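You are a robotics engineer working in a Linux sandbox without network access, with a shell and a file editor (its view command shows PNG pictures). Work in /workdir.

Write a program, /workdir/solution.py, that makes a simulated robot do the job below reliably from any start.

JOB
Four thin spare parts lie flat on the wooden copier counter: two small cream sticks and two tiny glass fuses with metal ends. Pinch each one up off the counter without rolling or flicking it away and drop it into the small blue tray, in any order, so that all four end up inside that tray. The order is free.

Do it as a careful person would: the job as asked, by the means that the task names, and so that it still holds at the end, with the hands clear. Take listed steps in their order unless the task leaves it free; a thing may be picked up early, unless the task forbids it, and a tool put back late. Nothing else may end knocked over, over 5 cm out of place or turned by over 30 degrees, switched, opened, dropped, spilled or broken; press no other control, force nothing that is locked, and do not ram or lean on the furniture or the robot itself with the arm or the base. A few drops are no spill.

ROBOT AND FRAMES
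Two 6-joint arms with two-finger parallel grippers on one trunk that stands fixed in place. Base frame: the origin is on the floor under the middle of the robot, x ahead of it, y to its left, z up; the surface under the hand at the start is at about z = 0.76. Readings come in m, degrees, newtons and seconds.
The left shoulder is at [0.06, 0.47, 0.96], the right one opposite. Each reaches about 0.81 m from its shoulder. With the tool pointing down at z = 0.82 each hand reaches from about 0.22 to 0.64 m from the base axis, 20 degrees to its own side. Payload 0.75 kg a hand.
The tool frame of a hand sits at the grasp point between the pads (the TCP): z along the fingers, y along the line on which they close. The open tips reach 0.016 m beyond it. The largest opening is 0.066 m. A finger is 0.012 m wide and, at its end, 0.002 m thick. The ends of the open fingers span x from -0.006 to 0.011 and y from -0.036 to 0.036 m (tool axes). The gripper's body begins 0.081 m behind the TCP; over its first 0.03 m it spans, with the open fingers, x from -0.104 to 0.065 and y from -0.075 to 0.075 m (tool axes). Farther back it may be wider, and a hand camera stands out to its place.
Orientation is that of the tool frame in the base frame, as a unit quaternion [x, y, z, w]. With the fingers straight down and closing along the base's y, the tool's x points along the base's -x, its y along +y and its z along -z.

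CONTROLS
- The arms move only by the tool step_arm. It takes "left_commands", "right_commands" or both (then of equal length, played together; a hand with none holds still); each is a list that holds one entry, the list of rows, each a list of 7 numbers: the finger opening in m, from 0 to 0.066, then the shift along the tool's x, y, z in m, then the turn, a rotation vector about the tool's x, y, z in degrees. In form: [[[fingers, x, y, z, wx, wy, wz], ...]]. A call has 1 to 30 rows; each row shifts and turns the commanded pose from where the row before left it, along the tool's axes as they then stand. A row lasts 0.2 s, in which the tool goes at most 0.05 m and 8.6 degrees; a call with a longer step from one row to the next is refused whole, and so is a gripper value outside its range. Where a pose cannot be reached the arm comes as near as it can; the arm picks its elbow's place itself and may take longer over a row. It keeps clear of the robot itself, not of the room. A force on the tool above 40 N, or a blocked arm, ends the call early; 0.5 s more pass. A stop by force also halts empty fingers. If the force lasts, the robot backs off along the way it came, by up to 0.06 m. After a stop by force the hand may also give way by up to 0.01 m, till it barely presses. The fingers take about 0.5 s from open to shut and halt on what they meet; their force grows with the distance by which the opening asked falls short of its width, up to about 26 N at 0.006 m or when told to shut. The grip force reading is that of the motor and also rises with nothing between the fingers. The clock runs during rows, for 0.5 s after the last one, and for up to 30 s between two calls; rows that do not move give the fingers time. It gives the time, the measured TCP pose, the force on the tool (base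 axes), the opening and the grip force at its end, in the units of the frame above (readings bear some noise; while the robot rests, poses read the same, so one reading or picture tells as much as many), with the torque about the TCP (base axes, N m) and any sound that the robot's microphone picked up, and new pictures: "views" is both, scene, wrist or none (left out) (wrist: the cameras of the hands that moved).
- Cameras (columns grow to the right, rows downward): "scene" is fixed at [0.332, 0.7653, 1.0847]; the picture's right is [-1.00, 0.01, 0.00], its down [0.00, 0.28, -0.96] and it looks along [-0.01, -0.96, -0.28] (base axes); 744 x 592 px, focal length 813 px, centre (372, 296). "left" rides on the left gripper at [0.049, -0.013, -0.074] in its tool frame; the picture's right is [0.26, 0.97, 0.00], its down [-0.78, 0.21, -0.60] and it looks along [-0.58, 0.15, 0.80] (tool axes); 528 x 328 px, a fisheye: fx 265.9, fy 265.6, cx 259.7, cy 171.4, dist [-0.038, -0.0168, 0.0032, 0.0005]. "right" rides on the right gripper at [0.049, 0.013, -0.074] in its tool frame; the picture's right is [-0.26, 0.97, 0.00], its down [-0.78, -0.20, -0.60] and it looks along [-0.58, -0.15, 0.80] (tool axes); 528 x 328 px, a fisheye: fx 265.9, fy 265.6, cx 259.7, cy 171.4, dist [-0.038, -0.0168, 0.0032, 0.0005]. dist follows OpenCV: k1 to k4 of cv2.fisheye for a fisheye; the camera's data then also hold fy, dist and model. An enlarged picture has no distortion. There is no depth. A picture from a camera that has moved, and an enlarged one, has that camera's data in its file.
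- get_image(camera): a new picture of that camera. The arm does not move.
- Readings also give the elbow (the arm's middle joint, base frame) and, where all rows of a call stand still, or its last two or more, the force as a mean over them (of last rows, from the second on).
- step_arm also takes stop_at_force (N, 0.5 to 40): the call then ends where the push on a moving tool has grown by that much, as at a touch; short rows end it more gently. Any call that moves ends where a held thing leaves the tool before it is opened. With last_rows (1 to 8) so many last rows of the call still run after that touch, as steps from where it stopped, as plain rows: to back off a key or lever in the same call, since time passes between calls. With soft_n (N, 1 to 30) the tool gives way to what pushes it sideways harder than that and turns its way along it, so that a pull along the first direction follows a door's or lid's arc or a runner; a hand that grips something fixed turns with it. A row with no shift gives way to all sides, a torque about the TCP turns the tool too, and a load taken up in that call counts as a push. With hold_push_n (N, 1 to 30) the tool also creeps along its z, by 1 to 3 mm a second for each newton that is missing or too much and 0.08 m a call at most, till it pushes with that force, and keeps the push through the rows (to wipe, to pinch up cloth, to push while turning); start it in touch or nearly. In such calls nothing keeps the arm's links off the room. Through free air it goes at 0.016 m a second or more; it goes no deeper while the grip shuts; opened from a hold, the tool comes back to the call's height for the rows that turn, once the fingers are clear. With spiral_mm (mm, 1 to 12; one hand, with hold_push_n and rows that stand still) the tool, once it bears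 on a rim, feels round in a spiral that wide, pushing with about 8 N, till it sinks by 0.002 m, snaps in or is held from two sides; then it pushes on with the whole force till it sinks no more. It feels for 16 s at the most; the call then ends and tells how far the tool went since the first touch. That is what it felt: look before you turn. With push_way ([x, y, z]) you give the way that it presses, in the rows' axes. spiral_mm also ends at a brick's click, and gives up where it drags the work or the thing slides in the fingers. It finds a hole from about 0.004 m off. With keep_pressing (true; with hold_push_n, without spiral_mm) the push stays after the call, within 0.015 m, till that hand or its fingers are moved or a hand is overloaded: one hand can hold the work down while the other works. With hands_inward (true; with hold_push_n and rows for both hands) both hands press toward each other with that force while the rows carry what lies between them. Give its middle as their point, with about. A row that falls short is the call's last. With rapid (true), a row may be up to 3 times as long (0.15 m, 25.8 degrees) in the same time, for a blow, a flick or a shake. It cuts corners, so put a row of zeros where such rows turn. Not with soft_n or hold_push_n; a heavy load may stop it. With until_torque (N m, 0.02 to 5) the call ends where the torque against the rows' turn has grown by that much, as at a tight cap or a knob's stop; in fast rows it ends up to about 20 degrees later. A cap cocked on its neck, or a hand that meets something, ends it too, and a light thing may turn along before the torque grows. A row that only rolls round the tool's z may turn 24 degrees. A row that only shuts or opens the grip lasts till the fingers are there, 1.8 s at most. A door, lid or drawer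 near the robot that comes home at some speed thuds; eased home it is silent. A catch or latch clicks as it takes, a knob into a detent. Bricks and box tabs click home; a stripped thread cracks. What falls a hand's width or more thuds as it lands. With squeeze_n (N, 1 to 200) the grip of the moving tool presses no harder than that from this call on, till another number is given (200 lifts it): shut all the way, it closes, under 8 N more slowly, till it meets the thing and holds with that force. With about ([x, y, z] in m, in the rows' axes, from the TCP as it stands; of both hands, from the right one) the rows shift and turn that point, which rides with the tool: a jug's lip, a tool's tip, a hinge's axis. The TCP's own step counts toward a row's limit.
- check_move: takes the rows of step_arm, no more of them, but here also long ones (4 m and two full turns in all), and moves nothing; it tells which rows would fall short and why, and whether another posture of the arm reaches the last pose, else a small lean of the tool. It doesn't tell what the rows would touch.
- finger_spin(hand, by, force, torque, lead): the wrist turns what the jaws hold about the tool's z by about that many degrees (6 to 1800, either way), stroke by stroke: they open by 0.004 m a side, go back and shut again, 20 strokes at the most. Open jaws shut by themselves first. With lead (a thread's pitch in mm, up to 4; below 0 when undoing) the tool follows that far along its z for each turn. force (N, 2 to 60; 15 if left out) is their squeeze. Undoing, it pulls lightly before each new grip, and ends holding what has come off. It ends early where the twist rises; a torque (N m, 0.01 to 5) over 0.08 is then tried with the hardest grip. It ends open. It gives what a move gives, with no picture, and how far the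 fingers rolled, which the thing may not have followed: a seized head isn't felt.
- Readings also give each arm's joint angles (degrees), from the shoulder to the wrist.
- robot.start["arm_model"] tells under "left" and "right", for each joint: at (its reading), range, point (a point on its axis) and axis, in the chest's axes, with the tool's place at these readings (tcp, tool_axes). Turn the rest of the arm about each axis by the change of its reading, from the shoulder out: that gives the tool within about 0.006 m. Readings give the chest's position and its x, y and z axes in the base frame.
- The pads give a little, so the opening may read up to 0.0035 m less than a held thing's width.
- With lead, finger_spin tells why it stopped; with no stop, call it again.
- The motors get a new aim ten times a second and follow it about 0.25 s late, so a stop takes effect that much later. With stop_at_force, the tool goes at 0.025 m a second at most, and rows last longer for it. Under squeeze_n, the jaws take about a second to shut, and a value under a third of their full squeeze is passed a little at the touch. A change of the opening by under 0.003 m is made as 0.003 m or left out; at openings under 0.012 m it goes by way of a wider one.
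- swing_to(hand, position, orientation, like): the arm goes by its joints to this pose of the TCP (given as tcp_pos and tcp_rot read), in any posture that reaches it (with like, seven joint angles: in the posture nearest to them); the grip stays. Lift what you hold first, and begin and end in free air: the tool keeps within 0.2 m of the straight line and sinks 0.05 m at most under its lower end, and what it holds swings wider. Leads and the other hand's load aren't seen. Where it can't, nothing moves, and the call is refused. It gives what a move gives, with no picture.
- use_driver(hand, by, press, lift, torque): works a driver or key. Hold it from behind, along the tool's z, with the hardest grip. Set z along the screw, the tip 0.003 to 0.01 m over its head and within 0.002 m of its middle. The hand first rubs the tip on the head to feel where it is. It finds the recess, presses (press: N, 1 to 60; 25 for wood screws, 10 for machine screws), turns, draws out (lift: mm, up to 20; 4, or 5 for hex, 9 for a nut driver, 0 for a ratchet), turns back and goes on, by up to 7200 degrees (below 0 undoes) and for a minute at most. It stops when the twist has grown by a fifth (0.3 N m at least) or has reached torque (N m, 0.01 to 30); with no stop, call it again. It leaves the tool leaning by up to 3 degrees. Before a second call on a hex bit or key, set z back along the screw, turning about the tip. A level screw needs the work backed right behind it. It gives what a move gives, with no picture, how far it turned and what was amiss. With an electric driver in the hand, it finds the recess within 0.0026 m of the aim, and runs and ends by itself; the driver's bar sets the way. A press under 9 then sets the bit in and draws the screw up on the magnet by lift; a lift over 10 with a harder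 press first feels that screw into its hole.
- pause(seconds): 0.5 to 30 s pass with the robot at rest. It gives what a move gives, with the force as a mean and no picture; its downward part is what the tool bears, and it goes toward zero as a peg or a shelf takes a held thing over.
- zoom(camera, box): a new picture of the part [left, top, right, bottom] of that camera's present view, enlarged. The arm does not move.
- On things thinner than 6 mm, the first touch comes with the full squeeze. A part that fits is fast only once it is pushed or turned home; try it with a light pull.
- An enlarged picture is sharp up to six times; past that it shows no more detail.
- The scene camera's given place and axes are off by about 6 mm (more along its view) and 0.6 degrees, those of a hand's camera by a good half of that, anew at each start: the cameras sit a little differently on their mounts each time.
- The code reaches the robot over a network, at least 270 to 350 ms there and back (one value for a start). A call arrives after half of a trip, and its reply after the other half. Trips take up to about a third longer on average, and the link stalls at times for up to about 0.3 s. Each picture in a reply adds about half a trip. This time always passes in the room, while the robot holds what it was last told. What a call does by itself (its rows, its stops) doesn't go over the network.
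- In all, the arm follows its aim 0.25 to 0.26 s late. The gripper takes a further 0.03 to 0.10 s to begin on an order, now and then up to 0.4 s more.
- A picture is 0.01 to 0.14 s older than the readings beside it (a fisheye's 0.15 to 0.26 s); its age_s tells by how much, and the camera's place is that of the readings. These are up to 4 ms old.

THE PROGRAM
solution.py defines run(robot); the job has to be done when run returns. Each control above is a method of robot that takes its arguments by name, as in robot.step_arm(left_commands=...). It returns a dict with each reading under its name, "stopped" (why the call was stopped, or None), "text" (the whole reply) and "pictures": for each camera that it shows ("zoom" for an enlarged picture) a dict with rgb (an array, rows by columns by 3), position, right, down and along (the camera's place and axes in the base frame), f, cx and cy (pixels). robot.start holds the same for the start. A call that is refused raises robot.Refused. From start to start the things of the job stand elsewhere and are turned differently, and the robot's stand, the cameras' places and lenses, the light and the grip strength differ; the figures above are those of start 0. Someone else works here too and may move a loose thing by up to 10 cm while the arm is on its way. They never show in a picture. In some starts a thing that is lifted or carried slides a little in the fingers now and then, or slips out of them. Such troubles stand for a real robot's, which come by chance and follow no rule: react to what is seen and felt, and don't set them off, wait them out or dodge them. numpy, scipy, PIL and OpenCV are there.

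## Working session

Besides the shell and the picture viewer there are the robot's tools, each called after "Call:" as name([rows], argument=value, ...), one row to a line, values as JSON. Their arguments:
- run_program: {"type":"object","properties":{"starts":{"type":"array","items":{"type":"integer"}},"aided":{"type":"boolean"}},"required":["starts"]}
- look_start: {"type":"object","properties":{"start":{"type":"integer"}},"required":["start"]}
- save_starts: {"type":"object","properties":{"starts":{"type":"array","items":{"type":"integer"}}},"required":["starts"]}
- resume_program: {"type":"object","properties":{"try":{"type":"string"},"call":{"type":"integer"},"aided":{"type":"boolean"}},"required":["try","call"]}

Start 0 reads:
t: 0.0
left_tcp_pos: [0.3682, 0.1984, 1.0265]
left_tcp_rot: [0.001, 1.0, 0.004, -0.004]
left_force: [0.3, 0.1, 0.2]
left_wrist_torque: [0.01, 0.01, 0.03]
left_grip_width: 0.066
left_gripper_force: 0.0
left_joint angles: [41.4, 10.6, 0.0, 82.7, 0.0, 87.4, 41.3]
left_elbow: [0.1451, 0.395, 1.2439]
right_tcp_pos: [0.3229, -0.1458, 1.0567]
right_tcp_rot: [-0.001, 1.0, -0.004, -0.004]
right_force: [-0.7, -1.2, 0.2]
right_wrist_torque: [-0.03, -0.03, 0.03]
right_grip_width: 0.066
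right_gripper_force: 0.1
right_joint angles: [51.0, 11.8, 0.0, 75.3, 0.1, 93.5, 50.8]
right_elbow: [0.1348, -0.3769, 1.2411]
chest position: [-0.0001, 0.0001, 0.9599]
chest axes: [[1.0, 0.0, 0.0], [0.0, 1.0, 0.0], [0.0, 0.0, 1.0]]
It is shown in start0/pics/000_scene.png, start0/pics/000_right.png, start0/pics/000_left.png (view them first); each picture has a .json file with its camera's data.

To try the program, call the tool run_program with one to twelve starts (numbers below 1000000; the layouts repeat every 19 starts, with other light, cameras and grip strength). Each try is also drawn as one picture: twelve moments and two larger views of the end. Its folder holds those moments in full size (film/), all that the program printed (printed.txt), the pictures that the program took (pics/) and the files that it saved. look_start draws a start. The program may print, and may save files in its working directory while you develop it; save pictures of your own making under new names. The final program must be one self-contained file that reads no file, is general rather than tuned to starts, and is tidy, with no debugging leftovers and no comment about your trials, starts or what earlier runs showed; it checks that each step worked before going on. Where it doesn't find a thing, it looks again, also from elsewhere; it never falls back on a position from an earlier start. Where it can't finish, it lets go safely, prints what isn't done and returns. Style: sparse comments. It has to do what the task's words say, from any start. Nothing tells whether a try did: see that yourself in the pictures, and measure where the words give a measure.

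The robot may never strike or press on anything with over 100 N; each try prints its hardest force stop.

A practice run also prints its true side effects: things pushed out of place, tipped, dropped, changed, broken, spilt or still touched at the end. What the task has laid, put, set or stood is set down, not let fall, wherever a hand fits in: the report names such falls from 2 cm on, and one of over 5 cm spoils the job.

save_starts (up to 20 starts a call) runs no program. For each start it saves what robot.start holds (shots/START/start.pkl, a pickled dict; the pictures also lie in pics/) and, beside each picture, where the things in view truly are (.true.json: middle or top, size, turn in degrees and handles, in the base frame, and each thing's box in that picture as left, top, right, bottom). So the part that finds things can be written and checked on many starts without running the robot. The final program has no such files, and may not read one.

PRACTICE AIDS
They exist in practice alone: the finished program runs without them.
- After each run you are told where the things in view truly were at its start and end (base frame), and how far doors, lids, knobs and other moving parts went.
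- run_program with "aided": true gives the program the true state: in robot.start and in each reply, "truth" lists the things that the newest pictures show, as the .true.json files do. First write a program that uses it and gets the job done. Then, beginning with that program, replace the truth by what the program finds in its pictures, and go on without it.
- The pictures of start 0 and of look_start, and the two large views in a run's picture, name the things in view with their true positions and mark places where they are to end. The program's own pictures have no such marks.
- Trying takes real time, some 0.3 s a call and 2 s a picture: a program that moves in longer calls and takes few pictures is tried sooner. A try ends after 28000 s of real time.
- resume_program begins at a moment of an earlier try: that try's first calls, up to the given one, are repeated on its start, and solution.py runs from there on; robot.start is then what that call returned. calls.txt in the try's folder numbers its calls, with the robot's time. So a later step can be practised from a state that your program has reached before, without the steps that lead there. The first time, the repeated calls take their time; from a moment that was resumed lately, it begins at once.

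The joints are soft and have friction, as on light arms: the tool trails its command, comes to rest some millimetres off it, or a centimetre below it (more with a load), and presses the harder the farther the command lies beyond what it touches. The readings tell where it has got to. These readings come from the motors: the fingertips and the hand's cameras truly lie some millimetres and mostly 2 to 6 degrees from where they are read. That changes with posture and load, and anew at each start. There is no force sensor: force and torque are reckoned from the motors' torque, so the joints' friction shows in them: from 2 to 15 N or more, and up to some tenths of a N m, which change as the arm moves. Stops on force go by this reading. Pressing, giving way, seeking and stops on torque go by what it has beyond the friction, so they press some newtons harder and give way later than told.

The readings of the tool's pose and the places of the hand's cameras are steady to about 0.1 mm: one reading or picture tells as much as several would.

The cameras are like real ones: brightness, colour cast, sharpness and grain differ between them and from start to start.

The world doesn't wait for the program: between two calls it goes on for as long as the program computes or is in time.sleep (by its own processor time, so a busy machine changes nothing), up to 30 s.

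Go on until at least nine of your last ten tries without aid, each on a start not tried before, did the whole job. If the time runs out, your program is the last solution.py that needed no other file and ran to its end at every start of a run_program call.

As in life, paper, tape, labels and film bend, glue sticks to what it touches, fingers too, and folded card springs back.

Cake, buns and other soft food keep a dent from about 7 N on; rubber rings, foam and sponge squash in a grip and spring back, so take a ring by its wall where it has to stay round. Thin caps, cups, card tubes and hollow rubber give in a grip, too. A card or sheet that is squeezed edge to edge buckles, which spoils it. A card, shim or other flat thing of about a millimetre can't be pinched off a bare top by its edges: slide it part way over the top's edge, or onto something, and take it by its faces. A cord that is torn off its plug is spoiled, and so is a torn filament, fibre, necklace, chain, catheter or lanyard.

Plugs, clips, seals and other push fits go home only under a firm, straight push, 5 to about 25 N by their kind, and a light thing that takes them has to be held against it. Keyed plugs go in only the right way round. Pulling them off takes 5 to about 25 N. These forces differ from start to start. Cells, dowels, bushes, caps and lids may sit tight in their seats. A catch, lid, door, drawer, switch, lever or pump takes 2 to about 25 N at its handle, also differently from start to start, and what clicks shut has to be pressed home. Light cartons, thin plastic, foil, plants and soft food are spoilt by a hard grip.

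```bash
cd /workdir; ls -laR . | head -50; cat start0/pics/*.json; nproc; python3 -c "import cv2, numpy, scipy; print(cv2.__version__, numpy.__version__, scipy.__version__)"
```

```text
.:
total 16
drwxr-xr-x  4 agent agent 4096 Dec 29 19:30 .
drwxr-xr-x 22 root  root  4096 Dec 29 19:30 ..
drwxr-xr-x  2 agent agent 4096 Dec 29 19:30 pics
drwxr-xr-x  3 agent agent 4096 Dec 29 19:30 start0

./pics:
total 8
drwxr-xr-x 2 agent agent 4096 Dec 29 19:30 .
drwxr-xr-x 4 agent agent 4096 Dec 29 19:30 ..

./start0:
total 12
drwxr-xr-x 3 agent agent 4096 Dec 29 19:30 .
drwxr-xr-x 4 agent agent 4096 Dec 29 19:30 ..
drwxr-xr-x 2 agent agent 4096 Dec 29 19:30 pics

./start0/pics:
total 1024
drwxr-xr-x 2 agent agent   4096 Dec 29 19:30 .
drwxr-xr-x 3 agent agent   4096 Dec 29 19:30 ..
-rw-r--r-- 1 agent agent    274 Jan  1  1970 000_left.json
-rw-r--r-- 1 agent agent 244871 Jan  1  1970 000_left.png
-rw-r--r-- 1 agent agent    276 Jan  1  1970 000_right.json
-rw-r--r-- 1 agent agent 249199 Jan  1  1970 000_right.png
-rw-r--r-- 1 agent agent    197 Jan  1  1970 000_scene.json
-rw-r--r-- 1 agent agent 529462 Jan  1  1970 000_scene.png
{"position": [0.3207, 0.1855, 1.1005], "right": [-0.2548, 0.9669, 0.0105], "down": [0.7813, 0.1995, 0.5913], "along": [0.5697, 0.1589, -0.8063], "f": 265.9, "cx": 259.7, "cy": 171.4, "fy": 265.6, "dist": [-0.038, -0.0168, 0.0032, 0.0005], "model": "fisheye", "age_s": 0.233}{"position": [0.2758, -0.1313, 1.1295], "right": [0.2536, 0.9672, -0.0095], "down": [0.7798, -0.1986, 0.5937], "along": [0.5724, -0.158, -0.8046], "f": 265.9, "cx": 259.7, "cy": 171.4, "fy": 265.6, "dist": [-0.038, -0.0168, 0.0032, 0.0005], "model": "fisheye", "age_s": 0.201}{"position": [0.332, 0.7653, 1.0847], "right": [-0.9999, 0.0117, 0.0], "down": [0.0033, 0.2784, -0.9605], "along":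 [-0.0112, -0.9604, -0.2784], "f": 813.3, "cx": 372.0, "cy": 296.0, "age_s": 0.051}2
4.12.0 2.3.5 1.16.1
```

View /workdir/start0/pics/000_scene.png

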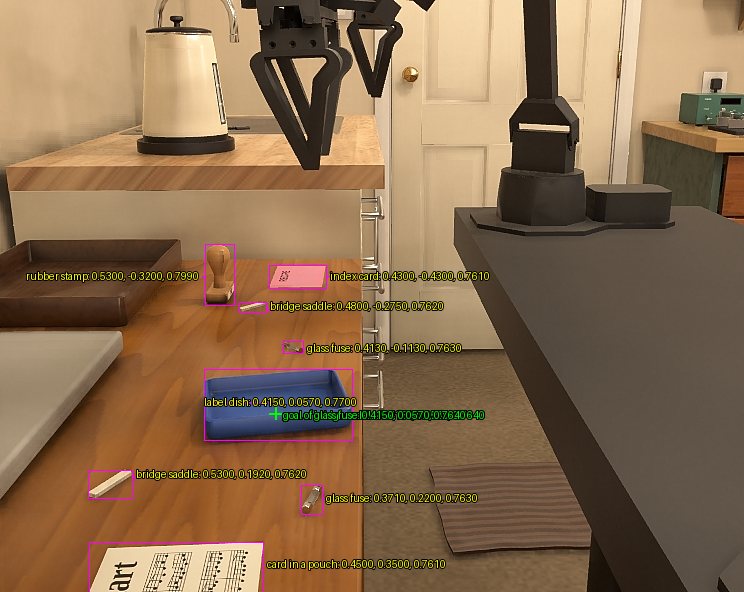

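View /workdir/start0/pics/000_right.png

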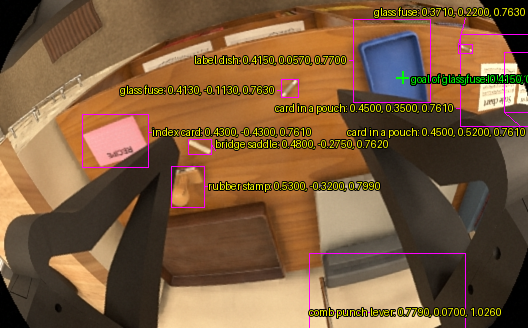

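View /workdir/start0/pics/000_left.png

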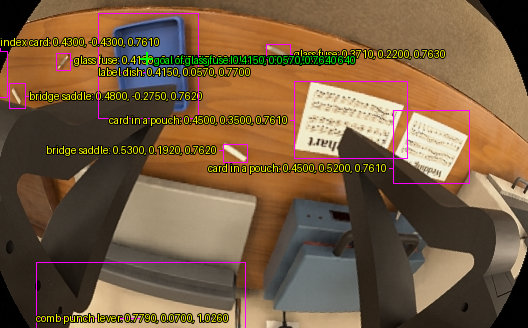

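Call:
save_starts(starts=[0,1,2,3,4,5,6,7,8,9,10,11,12,13,14,15,16,17,18])

```text
shots/0: start.pkl, pics/000_scene.true.json, pics/000_right.true.json, pics/000_left.true.json
shots/1: start.pkl, pics/000_scene.true.json, pics/000_right.true.json, pics/000_left.true.json
shots/2: start.pkl, pics/000_scene.true.json, pics/000_right.true.json, pics/000_left.true.json
shots/3: start.pkl, pics/000_scene.true.json, pics/000_right.true.json, pics/000_left.true.json
shots/4: start.pkl, pics/000_scene.true.json, pics/000_right.true.json, pics/000_left.true.json
shots/5: start.pkl, pics/000_scene.true.json, pics/000_right.true.json, pics/000_left.true.json
shots/6: start.pkl, pics/000_scene.true.json, pics/000_right.true.json, pics/000_left.true.json
shots/7: start.pkl, pics/000_scene.true.json, pics/000_right.true.json, pics/000_left.true.json
shots/8: start.pkl, pics/000_scene.true.json, pics/000_right.true.json, pics/000_left.true.json
shots/9: start.pkl, pics/000_scene.true.json, pics/000_right.true.json, pics/000_left.true.json
shots/10: start.pkl, pics/000_scene.true.json, pics/000_right.true.json, pics/000_left.true.json
shots/11: start.pkl, pics/000_scene.true.json, pics/000_right.true.json, pics/000_left.true.json
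shots/12: start.pkl, pics/000_scene.true.json, pics/000_right.true.json, pics/000_left.true.json
shots/13: start.pkl, pics/000_scene.true.json, pics/000_right.true.json, pics/000_left.true.json
shots/14: start.pkl, pics/000_scene.true.json, pics/000_right.true.json, pics/000_left.true.json
shots/15: start.pkl, pics/000_scene.true.json, pics/000_right.true.json, pics/000_left.true.json
shots/16: start.pkl, pics/000_scene.true.json, pics/000_right.true.json, pics/000_left.true.json
shots/17: start.pkl, pics/000_scene.true.json, pics/000_right.true.json, pics/000_left.true.json
shots/18: start.pkl, pics/000_scene.true.json, pics/000_right.true.json, pics/000_left.true.json
```

```bash
cd /workdir; ls shots/0 shots/0/pics; cat shots/0/pics/000_scene.true.json; echo; python3 -c "
import pickle
d=pickle.load(open('shots/0/start.pkl','rb'))
for k,v in d.items():
    if k=='pictures':
        for c,p in v.items(): print(c,{kk:(vv if kk!='rgb' else vv.shape) for kk,vv in p.items()})
    else: print(k,':',v)
"
```

```text
shots/0:
pics
start.pkl

shots/0/pics:
000_left.json
000_left.png
000_left.true.json
000_right.json
000_right.png
000_right.true.json
000_scene.json
000_scene.png
000_scene.true.json
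{"time_s": 0.0, "things": [{"name": "bridge saddle", "centre": [0.53, 0.192, 0.762], "size": [0.008, 0.04, 0.004], "yaw": 154.0, "tilt": 0, "foot_top_z": [0.76, 0.764], "box": [88, 470, 132, 498]}, {"name": "label dish", "top": [0.415, 0.057, 0.764], "size": [0.114, 0.084], "yaw": 11.0}, {"name": "bridge saddle", "centre": [0.48, -0.275, 0.762], "size": [0.008, 0.04, 0.004], "yaw": -46.0, "tilt": 0, "foot_top_z": [0.76, 0.764], "box": [239, 302, 266, 312]}, {"name": "glass fuse", "centre": [0.371, 0.22, 0.763], "size": [0.007, 0.032, 0.007], "yaw": 166.0, "tilt": 0, "foot_top_z": [0.76, 0.767], "box": [301, 485, 322, 514]}, {"name": "glass fuse", "centre": [0.413, -0.113, 0.763], "size": [0.007, 0.032, 0.007], "yaw": 40.0, "tilt": 0, "foot_top_z": [0.76, 0.767], "box": [283, 341, 303, 353]}, {"name": "label dish", "centre": [0.415, 0.057, 0.77], "size": [0.13, 0.1, 0.02], "yaw": 11.0, "tilt": 0, "foot_top_z": [0.76, 0.78], "box": [204, 369, 352, 440]}, {"name": "card in a pouch", "centre": [0.45, 0.35, 0.761], "size": [0.15, 0.105, 0.001], "yaw": -87.0, "tilt": 0, "foot_top_z": [0.76, 0.761], "box": [89, 542, 263, 592]}, {"name": "rubber stamp", "centre": [0.53, -0.32, 0.799], "size": [0.062, 0.032, 0.078], "yaw": -90.0, "tilt": 0, "foot_top_z": [0.76, 0.838], "handles": [[0.53, -0.32, 0.821]], "box": [205, 244, 234, 305]}, {"name": "card in a pouch", "centre": [0.45, 0.52, 0.761], "size": [0.15, 0.105, 0.001], "yaw": -90.0, "tilt": 0, "foot_top_z": [0.76, 0.761]}, {"name": "index card", "centre": [0.43, -0.43, 0.761], "size": [0.127, 0.076, 0.002], "yaw": -90.0, "tilt": 0, "foot_top_z": [0.76, 0.762], "box": [269, 265, 326, 288]}, {"name": "comb punch lever", "centre": [0.779, 0.07, 1.026], "handles": [[0.77, 0.07, 1.06]], "moves": "turns", "axis": [0.0, -1.0, 0.0], "pivot":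 [0.83, 0.07, 0.84], "now": -0.0, "shut_open": [0.0, 60.0]}]}
stopped : None
text : t: 0.0
left_tcp_pos: [0.3682, 0.1984, 1.0265]
left_tcp_rot: [0.001, 1.0, 0.004, -0.004]
left_force: [0.3, 0.1, 0.2]
left_wrist_torque: [0.01, 0.01, 0.03]
left_grip_width: 0.066
left_gripper_force: 0.0
left_joint angles: [41.4, 10.6, 0.0, 82.7, 0.0, 87.4, 41.3]
left_elbow: [0.1451, 0.395, 1.2439]
right_tcp_pos: [0.3229, -0.1458, 1.0567]
right_tcp_rot: [-0.001, 1.0, -0.004, -0.004]
right_force: [-0.7, -1.2, 0.2]
right_wrist_torque: [-0.03, -0.03, 0.03]
right_grip_width: 0.066
right_gripper_force: 0.1
right_joint angles: [51.0, 11.8, 0.0, 75.3, 0.1, 93.5, 50.8]
right_elbow: [0.1348, -0.3769, 1.2411]
chest position: [-0.0001, 0.0001, 0.9599]
chest axes: [[1.0, 0.0, 0.0], [0.0, 1.0, 0.0], [0.0, 0.0, 1.0]]
t : 0.0
left_tcp_pos : [0.3682, 0.1984, 1.0265]
left_tcp_rot : [0.001, 1.0, 0.004, -0.004]
left_force : [0.3, 0.1, 0.2]
left_wrist_torque : [0.01, 0.01, 0.03]
left_grip_width : 0.066
left_gripper_force : 0.0
left_joint angles : [41.4, 10.6, 0.0, 82.7, 0.0, 87.4, 41.3]
left_elbow : [0.1451, 0.395, 1.2439]
right_tcp_pos : [0.3229, -0.1458, 1.0567]
right_tcp_rot : [-0.001, 1.0, -0.004, -0.004]
right_force : [-0.7, -1.2, 0.2]
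right_wrist_torque : [-0.03, -0.03, 0.03]
right_grip_width : 0.066
right_gripper_force : 0.1
right_joint angles : [51.0, 11.8, 0.0, 75.3, 0.1, 93.5, 50.8]
right_elbow : [0.1348, -0.3769, 1.2411]
chest position : [-0.0001, 0.0001, 0.9599]
chest axes : [[1.0, 0.0, 0.0], [0.0, 1.0, 0.0], [0.0, 0.0, 1.0]]
scene {'position': array([0.332 , 0.7653, 1.0847]), 'right': array([-0.9999,  0.0117,  0.    ]), 'down': array([ 0.0033,  0.2784, -0.9605]), 'along': array([-0.0112, -0.9604, -0.2784]), 'f': 813.3, 'cx': 372.0, 'cy': 296.0, 'age_s': 0.051, 'rgb': (592, 744, 3)}
right {'position': array([ 0.2758, -0.1313,  1.1295]), 'right': array([ 0.2536,  0.9672, -0.0095]), 'down': array([ 0.7798, -0.1986,  0.5937]), 'along': array([ 0.5724, -0.158 , -0.8046]), 'f': 265.9, 'cx': 259.7, 'cy': 171.4, 'fy': 265.6, 'dist': array([-0.038 , -0.0168,  0.0032,  0.0005]), 'model': 'fisheye', 'age_s': 0.201, 'rgb': (328, 528, 3)}
left {'position': array([0.3207, 0.1855, 1.1005]), 'right': array([-0.2548,  0.9669,  0.0105]), 'down': array([0.7813, 0.1995, 0.5913]), 'along': array([ 0.5697,  0.1589, -0.8063]), 'f': 265.9, 'cx': 259.7, 'cy': 171.4, 'fy': 265.6, 'dist': array([-0.038 , -0.0168,  0.0032,  0.0005]), 'model': 'fisheye', 'age_s': 0.233, 'rgb': (328, 528, 3)}
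arm_model : {'left': {'at': [41.38, 10.63, 0.0, 82.72, 0.0, 87.42, 41.26], 'range': [[-175.0, 175.0], [-104.0, 70.0], [0.0, 0.0], [2.0, 178.0], [-175.0, 175.0], [-105.0, 126.0], [-175.0, 175.0]], 'point': [[0.06, 0.47, -0.048], [0.06, 0.47, 0.0], [0.06, 0.47, 0.0], [0.1455, 0.3947, 0.2839], [0.2953, 0.2627, 0.2722], [0.3702, 0.1968, 0.2663], [0.3691, 0.1977, 0.1616]], 'axis': [[0.0, 0.0, -1.0], [0.661, 0.7504, 0.0], [0.0, 0.0, 0.0], [0.661, 0.7504, 0.0], [-0.7491, 0.6599, 0.0585], [0.661, 0.7504, 0.0], [0.0102, -0.0089, 0.9999]], 'slides': [False, False, False, False, False, False, False], 'tcp': [0.3682, 0.1985, 0.0666], 'tool_axes': [[-1.0, 0.0012, 0.0094], [0.0013, 1.0, 0.0089], [-0.0094, 0.0089, -0.9999]]}, 'right': {'at': [50.97, 11.82, 0.0, 75.32, 0.05, 93.46, 50.82], 'range': [[-175.0, 175.0], [-104.0, 70.0], [0.0, 0.0], [2.0, 178.0], [-175.0, 175.0], [-105.0, 126.0], [-175.0, 175.0]], 'point': [[0.06, -0.47, -0.0481], [0.06, -0.47, 0.0], [0.06, -0.47, 0.0], [0.1354, -0.377, 0.2814], [0.2612, -0.2218, 0.2914], [0.3241, -0.1442, 0.2964], [0.3233, -0.145, 0.1916]], 'axis': [[0.0, 0.0, 1.0], [-0.7768, 0.6298, 0.0], [0.0, 0.0, 0.0], [-0.7768, 0.6298, 0.0], [0.629, 0.7758, 0.0497], [-0.7768, 0.6297, 0.0009], [-0.0074, -0.0078, -0.9999]], 'slides': [False, False, False, False, False, False, False], 'tcp': [0.3227, -0.1458, 0.0966], 'tool_axes': [[-1.0, -0.0019, 0.0066], [-0.0019, 1.0, -0.0077], [-0.0066, -0.0078, -0.9999]]}}
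```

```bash
cd /workdir; python3 -c "
import pickle,json,numpy as np,cv2
ims=[]
for s in range(19):
    d=pickle.load(open(f'shots/{s}/start.pkl','rb'))
    im=d['pictures']['scene']['rgb'][:,:,::-1].copy()
    cv2.putText(im,str(s),(10,40),0,1.5,(0,0,255),3)
    ims.append(im)
ims.append(np.zeros_like(ims[0]))
for k in range(0,20,4):
    cv2.imwrite(f'pics/sheet{k//4}.png',np.vstack([np.hstack(ims[k:k+2]),np.hstack(ims[k+2:k+4])]))
"
```

```text
(no output)
```

View /workdir/pics/sheet0.png

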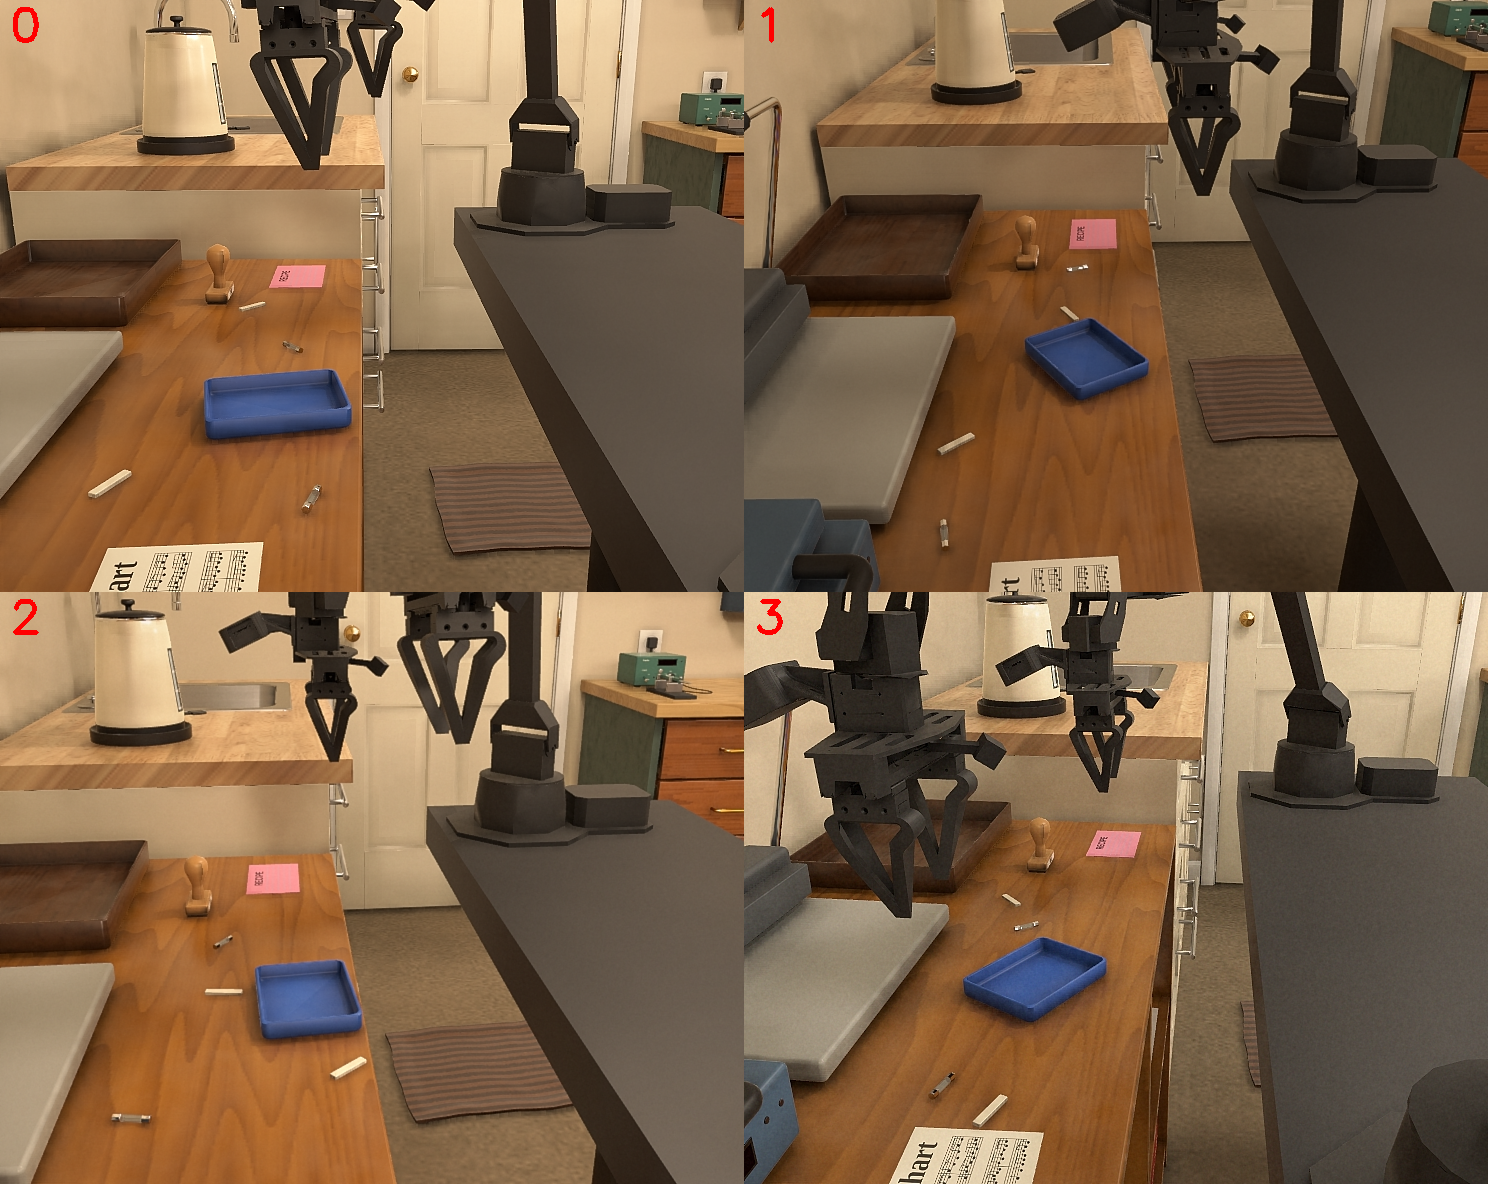

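```bash
cd /workdir; python3 -c "
import pickle,json,numpy as np,cv2
for s in range(19):
    d=pickle.load(open(f'shots/{s}/start.pkl','rb'))
    T={}
    for c in ['scene','left','right']:
        for t in json.load(open(f'shots/{s}/pics/000_{c}.true.json'))['things']:
            if 'centre' in t: T[(t['name'],tuple(t['centre']))]=t
    print(s,'L',d['left_tcp_pos'],'R',d['right_tcp_pos'],'cam',d['pictures']['scene']['position'],d['pictures']['scene']['f'],d['pictures']['left']['f'],d['chest position'])
    print('    ','; '.join(f\"{k[0][:9]} {k[1]} {t.get('yaw')}\" for k,t in sorted(T.items()) if k[0] in('bridge saddle','glass fuse','label dish')))
    if s<4: print('    ','; '.join(f\"{k[0]} {k[1]} {t.get('yaw')}\" for k,t in sorted(T.items()) if k[0] not in('bridge saddle','glass fuse','label dish')))
    print('    ',set(str(t['size']) for k,t in T.items() if k[0] in('bridge saddle','glass fuse','label dish')), set(k[0] for k in T)-{'bridge saddle','glass fuse','label dish','card in a pouch','rubber stamp','index card','comb punch lever'})
"
```

```text
0 L [0.3682, 0.1984, 1.0265] R [0.3229, -0.1458, 1.0567] cam [0.332  0.7653 1.0847] 813.3 265.9 [-0.0001, 0.0001, 0.9599]
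     bridge sa (0.48, -0.275, 0.762) -46.0; bridge sa (0.53, 0.192, 0.762) 154.0; glass fus (0.371, 0.22, 0.763) 166.0; glass fus (0.413, -0.113, 0.763) 40.0; label dis (0.415, 0.057, 0.77) 11.0
     card in a pouch (0.45, 0.35, 0.761) -87.0; card in a pouch (0.45, 0.52, 0.761) -90.0; comb punch lever (0.779, 0.07, 1.026) None; index card (0.43, -0.43, 0.761) -90.0; rubber stamp (0.53, -0.32, 0.799) -90.0
     {'[0.007, 0.032, 0.007]', '[0.13, 0.1, 0.02]', '[0.008, 0.04, 0.004]'} set()
1 L [0.3335, 0.1207, 1.0517] R [0.3158, -0.1603, 1.0498] cam [0.4089 0.7368 1.2493] 746.1 265.9 [0.0, -0.0001, 0.9601]
     bridge sa (0.459, -0.15, 0.762) -150.0; bridge sa (0.563, 0.122, 0.762) 132.0; glass fus (0.453, -0.29, 0.763) -68.0; glass fus (0.551, 0.248, 0.763) 14.0; label dis (0.435, -0.029, 0.77) 123.0
     card in a pouch (0.45, 0.35, 0.761) -87.0; index card (0.43, -0.43, 0.761) -90.0; rubber stamp (0.53, -0.32, 0.799) -90.0
     {'[0.007, 0.032, 0.007]', '[0.13, 0.1, 0.02]', '[0.008, 0.04, 0.004]'} set()
2 L [0.2802, 0.0754, 1.0873] R [0.3552, -0.2213, 1.0132] cam [0.4028 0.666  1.1674] 813.3 265.9 [-0.0002, 0.0001, 0.9602]
     bridge sa (0.358, 0.043, 0.762) 130.0; bridge sa (0.481, -0.118, 0.762) 83.0; glass fus (0.49, -0.248, 0.763) -34.0; glass fus (0.542, 0.101, 0.763) -101.0; label dis (0.393, -0.083, 0.77) -85.0
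     card in a pouch (0.45, 0.3, 0.761) -87.0; index card (0.43, -0.48, 0.761) -90.0; rubber stamp (0.53, -0.37, 0.799) -90.0
     {'[0.007, 0.032, 0.007]', '[0.13, 0.1, 0.02]', '[0.008, 0.04, 0.004]'} set()
3 L [0.4249, 0.3453, 0.9885] R [0.3513, -0.0412, 0.9645] cam [0.2346 0.7996 1.1736] 765.8 265.9 [0.0, 0.0001, 0.96]
     bridge sa (0.401, 0.302, 0.762) 160.0; bridge sa (0.492, -0.131, 0.762) -137.0; glass fus (0.451, 0.276, 0.763) -16.0; glass fus (0.452, -0.049, 0.763) 128.0; label dis (0.408, 0.088, 0.77) -119.0
     card in a pouch (0.4, 0.4, 0.761) -87.0; card in a pouch (0.4, 0.57, 0.761) -90.0; comb punch (0.68, 0.12, 0.81) -90.0; comb punch lever (0.729, 0.12, 1.026) None; index card (0.38, -0.38, 0.761) -90.0; pouch press (0.659, 0.49, 0.81) -90.0; pouch press lid (0.656, 0.49, 0.855) None; rubber stamp (0.48, -0.27, 0.799) -90.0
     {'[0.007, 0.032, 0.007]', '[0.13, 0.1, 0.02]', '[0.008, 0.04, 0.004]'} {'pouch press', 'comb punch', 'pouch press lid'}
4 L [0.3454, 0.0769, 0.965] R [0.3125, -0.1666, 1.0448] cam [ 0.2673 -0.8358  1.2493] 687.9 265.9 [0.0002, -0.0001, 0.9601]
     bridge sa (0.308, -0.017, 0.762) 55.0; bridge sa (0.323, -0.121, 0.762) -59.0; glass fus (0.394, -0.383, 0.763) 150.0; glass fus (0.445, 0.179, 0.763) -17.0; label dis (0.459, -0.009, 0.77) 113.0
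     {'[0.007, 0.032, 0.007]', '[0.13, 0.1, 0.02]', '[0.008, 0.04, 0.004]'} {'comb punch'}
5 L [0.2624, 0.1231, 1.0731] R [0.3883, -0.1548, 0.9659] cam [0.7304 0.6172 1.0909] 775.2 265.9 [-0.0001, 0.0, 0.96]
     bridge sa (0.31, -0.206, 0.762) -33.0; bridge sa (0.335, 0.248, 0.762) 140.0; glass fus (0.382, -0.175, 0.763) -71.0; glass fus (0.471, 0.181, 0.763) 97.0; label dis (0.363, -0.015, 0.77) -172.0
     {'[0.007, 0.032, 0.007]', '[0.13, 0.1, 0.02]', '[0.008, 0.04, 0.004]'} {'pupil tray', 'comb punch'}
6 L [0.2802, 0.0754, 1.0831] R [0.3125, -0.1677, 1.0869] cam [0.665  0.6214 1.1761] 744.4 265.9 [-0.0, -0.0, 0.9601]
     bridge sa (0.483, -0.007, 0.762) -172.0; bridge sa (0.507, -0.142, 0.762) 52.0; glass fus (0.303, 0.178, 0.763) -30.0; glass fus (0.396, -0.209, 0.763) -19.0; label dis (0.343, -0.048, 0.77) -60.0
     {'[0.007, 0.032, 0.007]', '[0.13, 0.1, 0.02]', '[0.008, 0.04, 0.004]'} set()
7 L [0.3231, 0.1462, 1.0589] R [0.3264, -0.1376, 1.0091] cam [-0.1984  0.5648  1.2043] 813.3 265.9 [-0.0002, -0.0002, 0.96]
     bridge sa (0.328, 0.149, 0.762) 108.0; bridge sa (0.483, -0.175, 0.762) 35.0; glass fus (0.419, -0.267, 0.763) -15.0; glass fus (0.475, 0.221, 0.763) -101.0; label dis (0.379, 0.021, 0.77) -103.0
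     {'[0.007, 0.032, 0.007]', '[0.13, 0.1, 0.02]', '[0.008, 0.04, 0.004]'} set()
8 L [0.3403, 0.0985, 0.9963] R [0.3102, -0.1708, 1.0738] cam [ 0.7501 -0.6342  1.0932] 757.1 265.9 [-0.0, -0.0001, 0.9599]
     bridge sa (0.479, 0.143, 0.762) 73.0; bridge sa (0.53, -0.178, 0.762) -65.0; glass fus (0.351, 0.166, 0.763) -143.0; glass fus (0.486, -0.215, 0.763) -53.0; label dis (0.4, -0.085, 0.77) 61.0
     {'[0.007, 0.032, 0.007]', '[0.13, 0.1, 0.02]', '[0.008, 0.04, 0.004]'} {'comb punch'}
9 L [0.2657, 0.117, 1.0897] R [0.3134, -0.1651, 1.0546] cam [0.8151 0.5683 1.2504] 720.7 265.9 [0.0, 0.0, 0.9601]
     bridge sa (0.479, 0.119, 0.762) -167.0; bridge sa (0.491, -0.146, 0.762) -77.0; glass fus (0.523, -0.267, 0.763) -162.0; glass fus (0.574, 0.198, 0.763) 20.0; label dis (0.523, -0.022, 0.77) -130.0
     {'[0.007, 0.032, 0.007]', '[0.13, 0.1, 0.02]', '[0.008, 0.04, 0.004]'} set()
10 L [0.3194, 0.1532, 1.0427] R [0.3328, -0.1218, 1.0377] cam [ 0.5349 -0.6505  1.2222] 813.3 265.9 [-0.0, 0.0, 0.96]
     bridge sa (0.352, 0.123, 0.762) -104.0; bridge sa (0.567, -0.048, 0.762) 147.0; glass fus (0.41, 0.104, 0.763) 40.0; glass fus (0.561, -0.096, 0.763) 42.0; label dis (0.414, -0.023, 0.77) -96.0
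     {'[0.007, 0.032, 0.007]', '[0.13, 0.1, 0.02]', '[0.008, 0.04, 0.004]'} set()
11 L [0.3483, 0.0666, 1.0172] R [0.3621, -0.3186, 0.9896] cam [ 0.2122 -0.8221  1.0997] 813.3 265.9 [-0.0001, 0.0, 0.96]
     bridge sa (0.314, -0.287, 0.762) 36.0; bridge sa (0.339, -0.016, 0.762) -163.0; glass fus (0.309, -0.188, 0.763) -162.0; glass fus (0.351, 0.04, 0.763) 148.0; label dis (0.459, -0.068, 0.77) -79.0
     {'[0.007, 0.032, 0.007]', '[0.13, 0.1, 0.02]', '[0.008, 0.04, 0.004]'} {'pupil tray', 'comb punch'}
12 L [0.3351, 0.1146, 0.9871] R [0.3332, -0.1198, 1.0176] cam [ 0.1158 -0.7341  1.0507] 813.3 265.9 [0.0, 0.0, 0.96]
     bridge sa (0.431, 0.209, 0.762) 90.0; bridge sa (0.612, -0.123, 0.762) -60.0; glass fus (0.561, 0.147, 0.763) 96.0; glass fus (0.589, -0.238, 0.763) 35.0; label dis (0.477, 0.034, 0.77) -120.0
     {'[0.007, 0.032, 0.007]', '[0.13, 0.1, 0.02]', '[0.008, 0.04, 0.004]'} set()
13 L [0.2676, 0.1128, 1.0653] R [0.3164, -0.1597, 1.0912] cam [ 0.4783 -0.6972  1.1508] 813.3 265.9 [0.0001, 0.0002, 0.96]
     bridge sa (0.422, -0.12, 0.762) -107.0; bridge sa (0.489, 0.095, 0.762) -11.0; glass fus (0.362, -0.149, 0.763) -5.0; glass fus (0.479, 0.136, 0.763) -52.0; label dis (0.443, -0.058, 0.77) -1.0
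     {'[0.007, 0.032, 0.007]', '[0.13, 0.1, 0.02]', '[0.008, 0.04, 0.004]'} set()
14 L [0.319, 0.1538, 1.0503] R [0.3214, -0.1492, 1.0379] cam [-0.1302 -0.4948  1.2069] 813.3 265.9 [-0.0, -0.0, 0.96]
     bridge sa (0.379, 0.081, 0.762) -16.0; bridge sa (0.481, -0.123, 0.762) -51.0; glass fus (0.395, 0.168, 0.763) -81.0; glass fus (0.572, -0.125, 0.763) -156.0; label dis (0.499, -0.005, 0.77) -7.0
     {'[0.007, 0.032, 0.007]', '[0.13, 0.1, 0.02]', '[0.008, 0.04, 0.004]'} set()
15 L [0.3303, 0.1285, 1.0493] R [0.3286, -0.1319, 0.9869] cam [0.6371 0.6088 1.2401] 713.4 265.9 [-0.0, 0.0, 0.9601]
     bridge sa (0.34, -0.107, 0.762) 135.0; bridge sa (0.485, 0.165, 0.762) -164.0; glass fus (0.356, -0.21, 0.763) 162.0; glass fus (0.416, 0.168, 0.763) 143.0; label dis (0.464, -0.107, 0.77) 89.0
     {'[0.007, 0.032, 0.007]', '[0.13, 0.1, 0.02]', '[0.008, 0.04, 0.004]'} set()
16 L [0.3146, 0.163, 1.04] R [0.2747, -0.0925, 1.065] cam [ 0.527  -0.6387  1.2594] 782.0 265.9 [0.0, 0.0001, 0.9602]
     bridge sa (0.325, 0.153, 0.762) -7.0; bridge sa (0.477, -0.142, 0.762) 83.0; glass fus (0.471, 0.256, 0.763) 164.0; glass fus (0.544, -0.14, 0.763) -109.0; label dis (0.344, 0.009, 0.77) -164.0
     {'[0.007, 0.032, 0.007]', '[0.13, 0.1, 0.02]', '[0.008, 0.04, 0.004]'} set()
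17 L [0.3151, 0.1621, 1.0625] R [0.2761, -0.0873, 1.0585] cam [ 0.377  -0.7484  1.1746] 813.3 265.9 [0.0002, -0.0001, 0.9601]
     bridge sa (0.34, -0.127, 0.762) 8.0; bridge sa (0.568, 0.234, 0.762) 60.0; glass fus (0.404, 0.163, 0.763) -112.0; glass fus (0.497, -0.173, 0.763) 126.0; label dis (0.461, 0.004, 0.77) -84.0
     {'[0.007, 0.032, 0.007]', '[0.13, 0.1, 0.02]', '[0.008, 0.04, 0.004]'} set()
18 L [0.2734, 0.0983, 1.074] R [0.3748, -0.1852, 1.0128] cam [0.6759 0.6438 1.174 ] 797.1 265.9 [-0.0001, 0.0, 0.9599]
     bridge sa (0.472, 0.128, 0.762) -158.0; bridge sa (0.503, -0.234, 0.762) 92.0; glass fus (0.346, -0.144, 0.763) 17.0; glass fus (0.352, 0.195, 0.763) 119.0; label dis (0.415, 0.017, 0.77) -20.0
     {'[0.007, 0.032, 0.007]', '[0.13, 0.1, 0.02]', '[0.008, 0.04, 0.004]'} {'pupil tray'}
```

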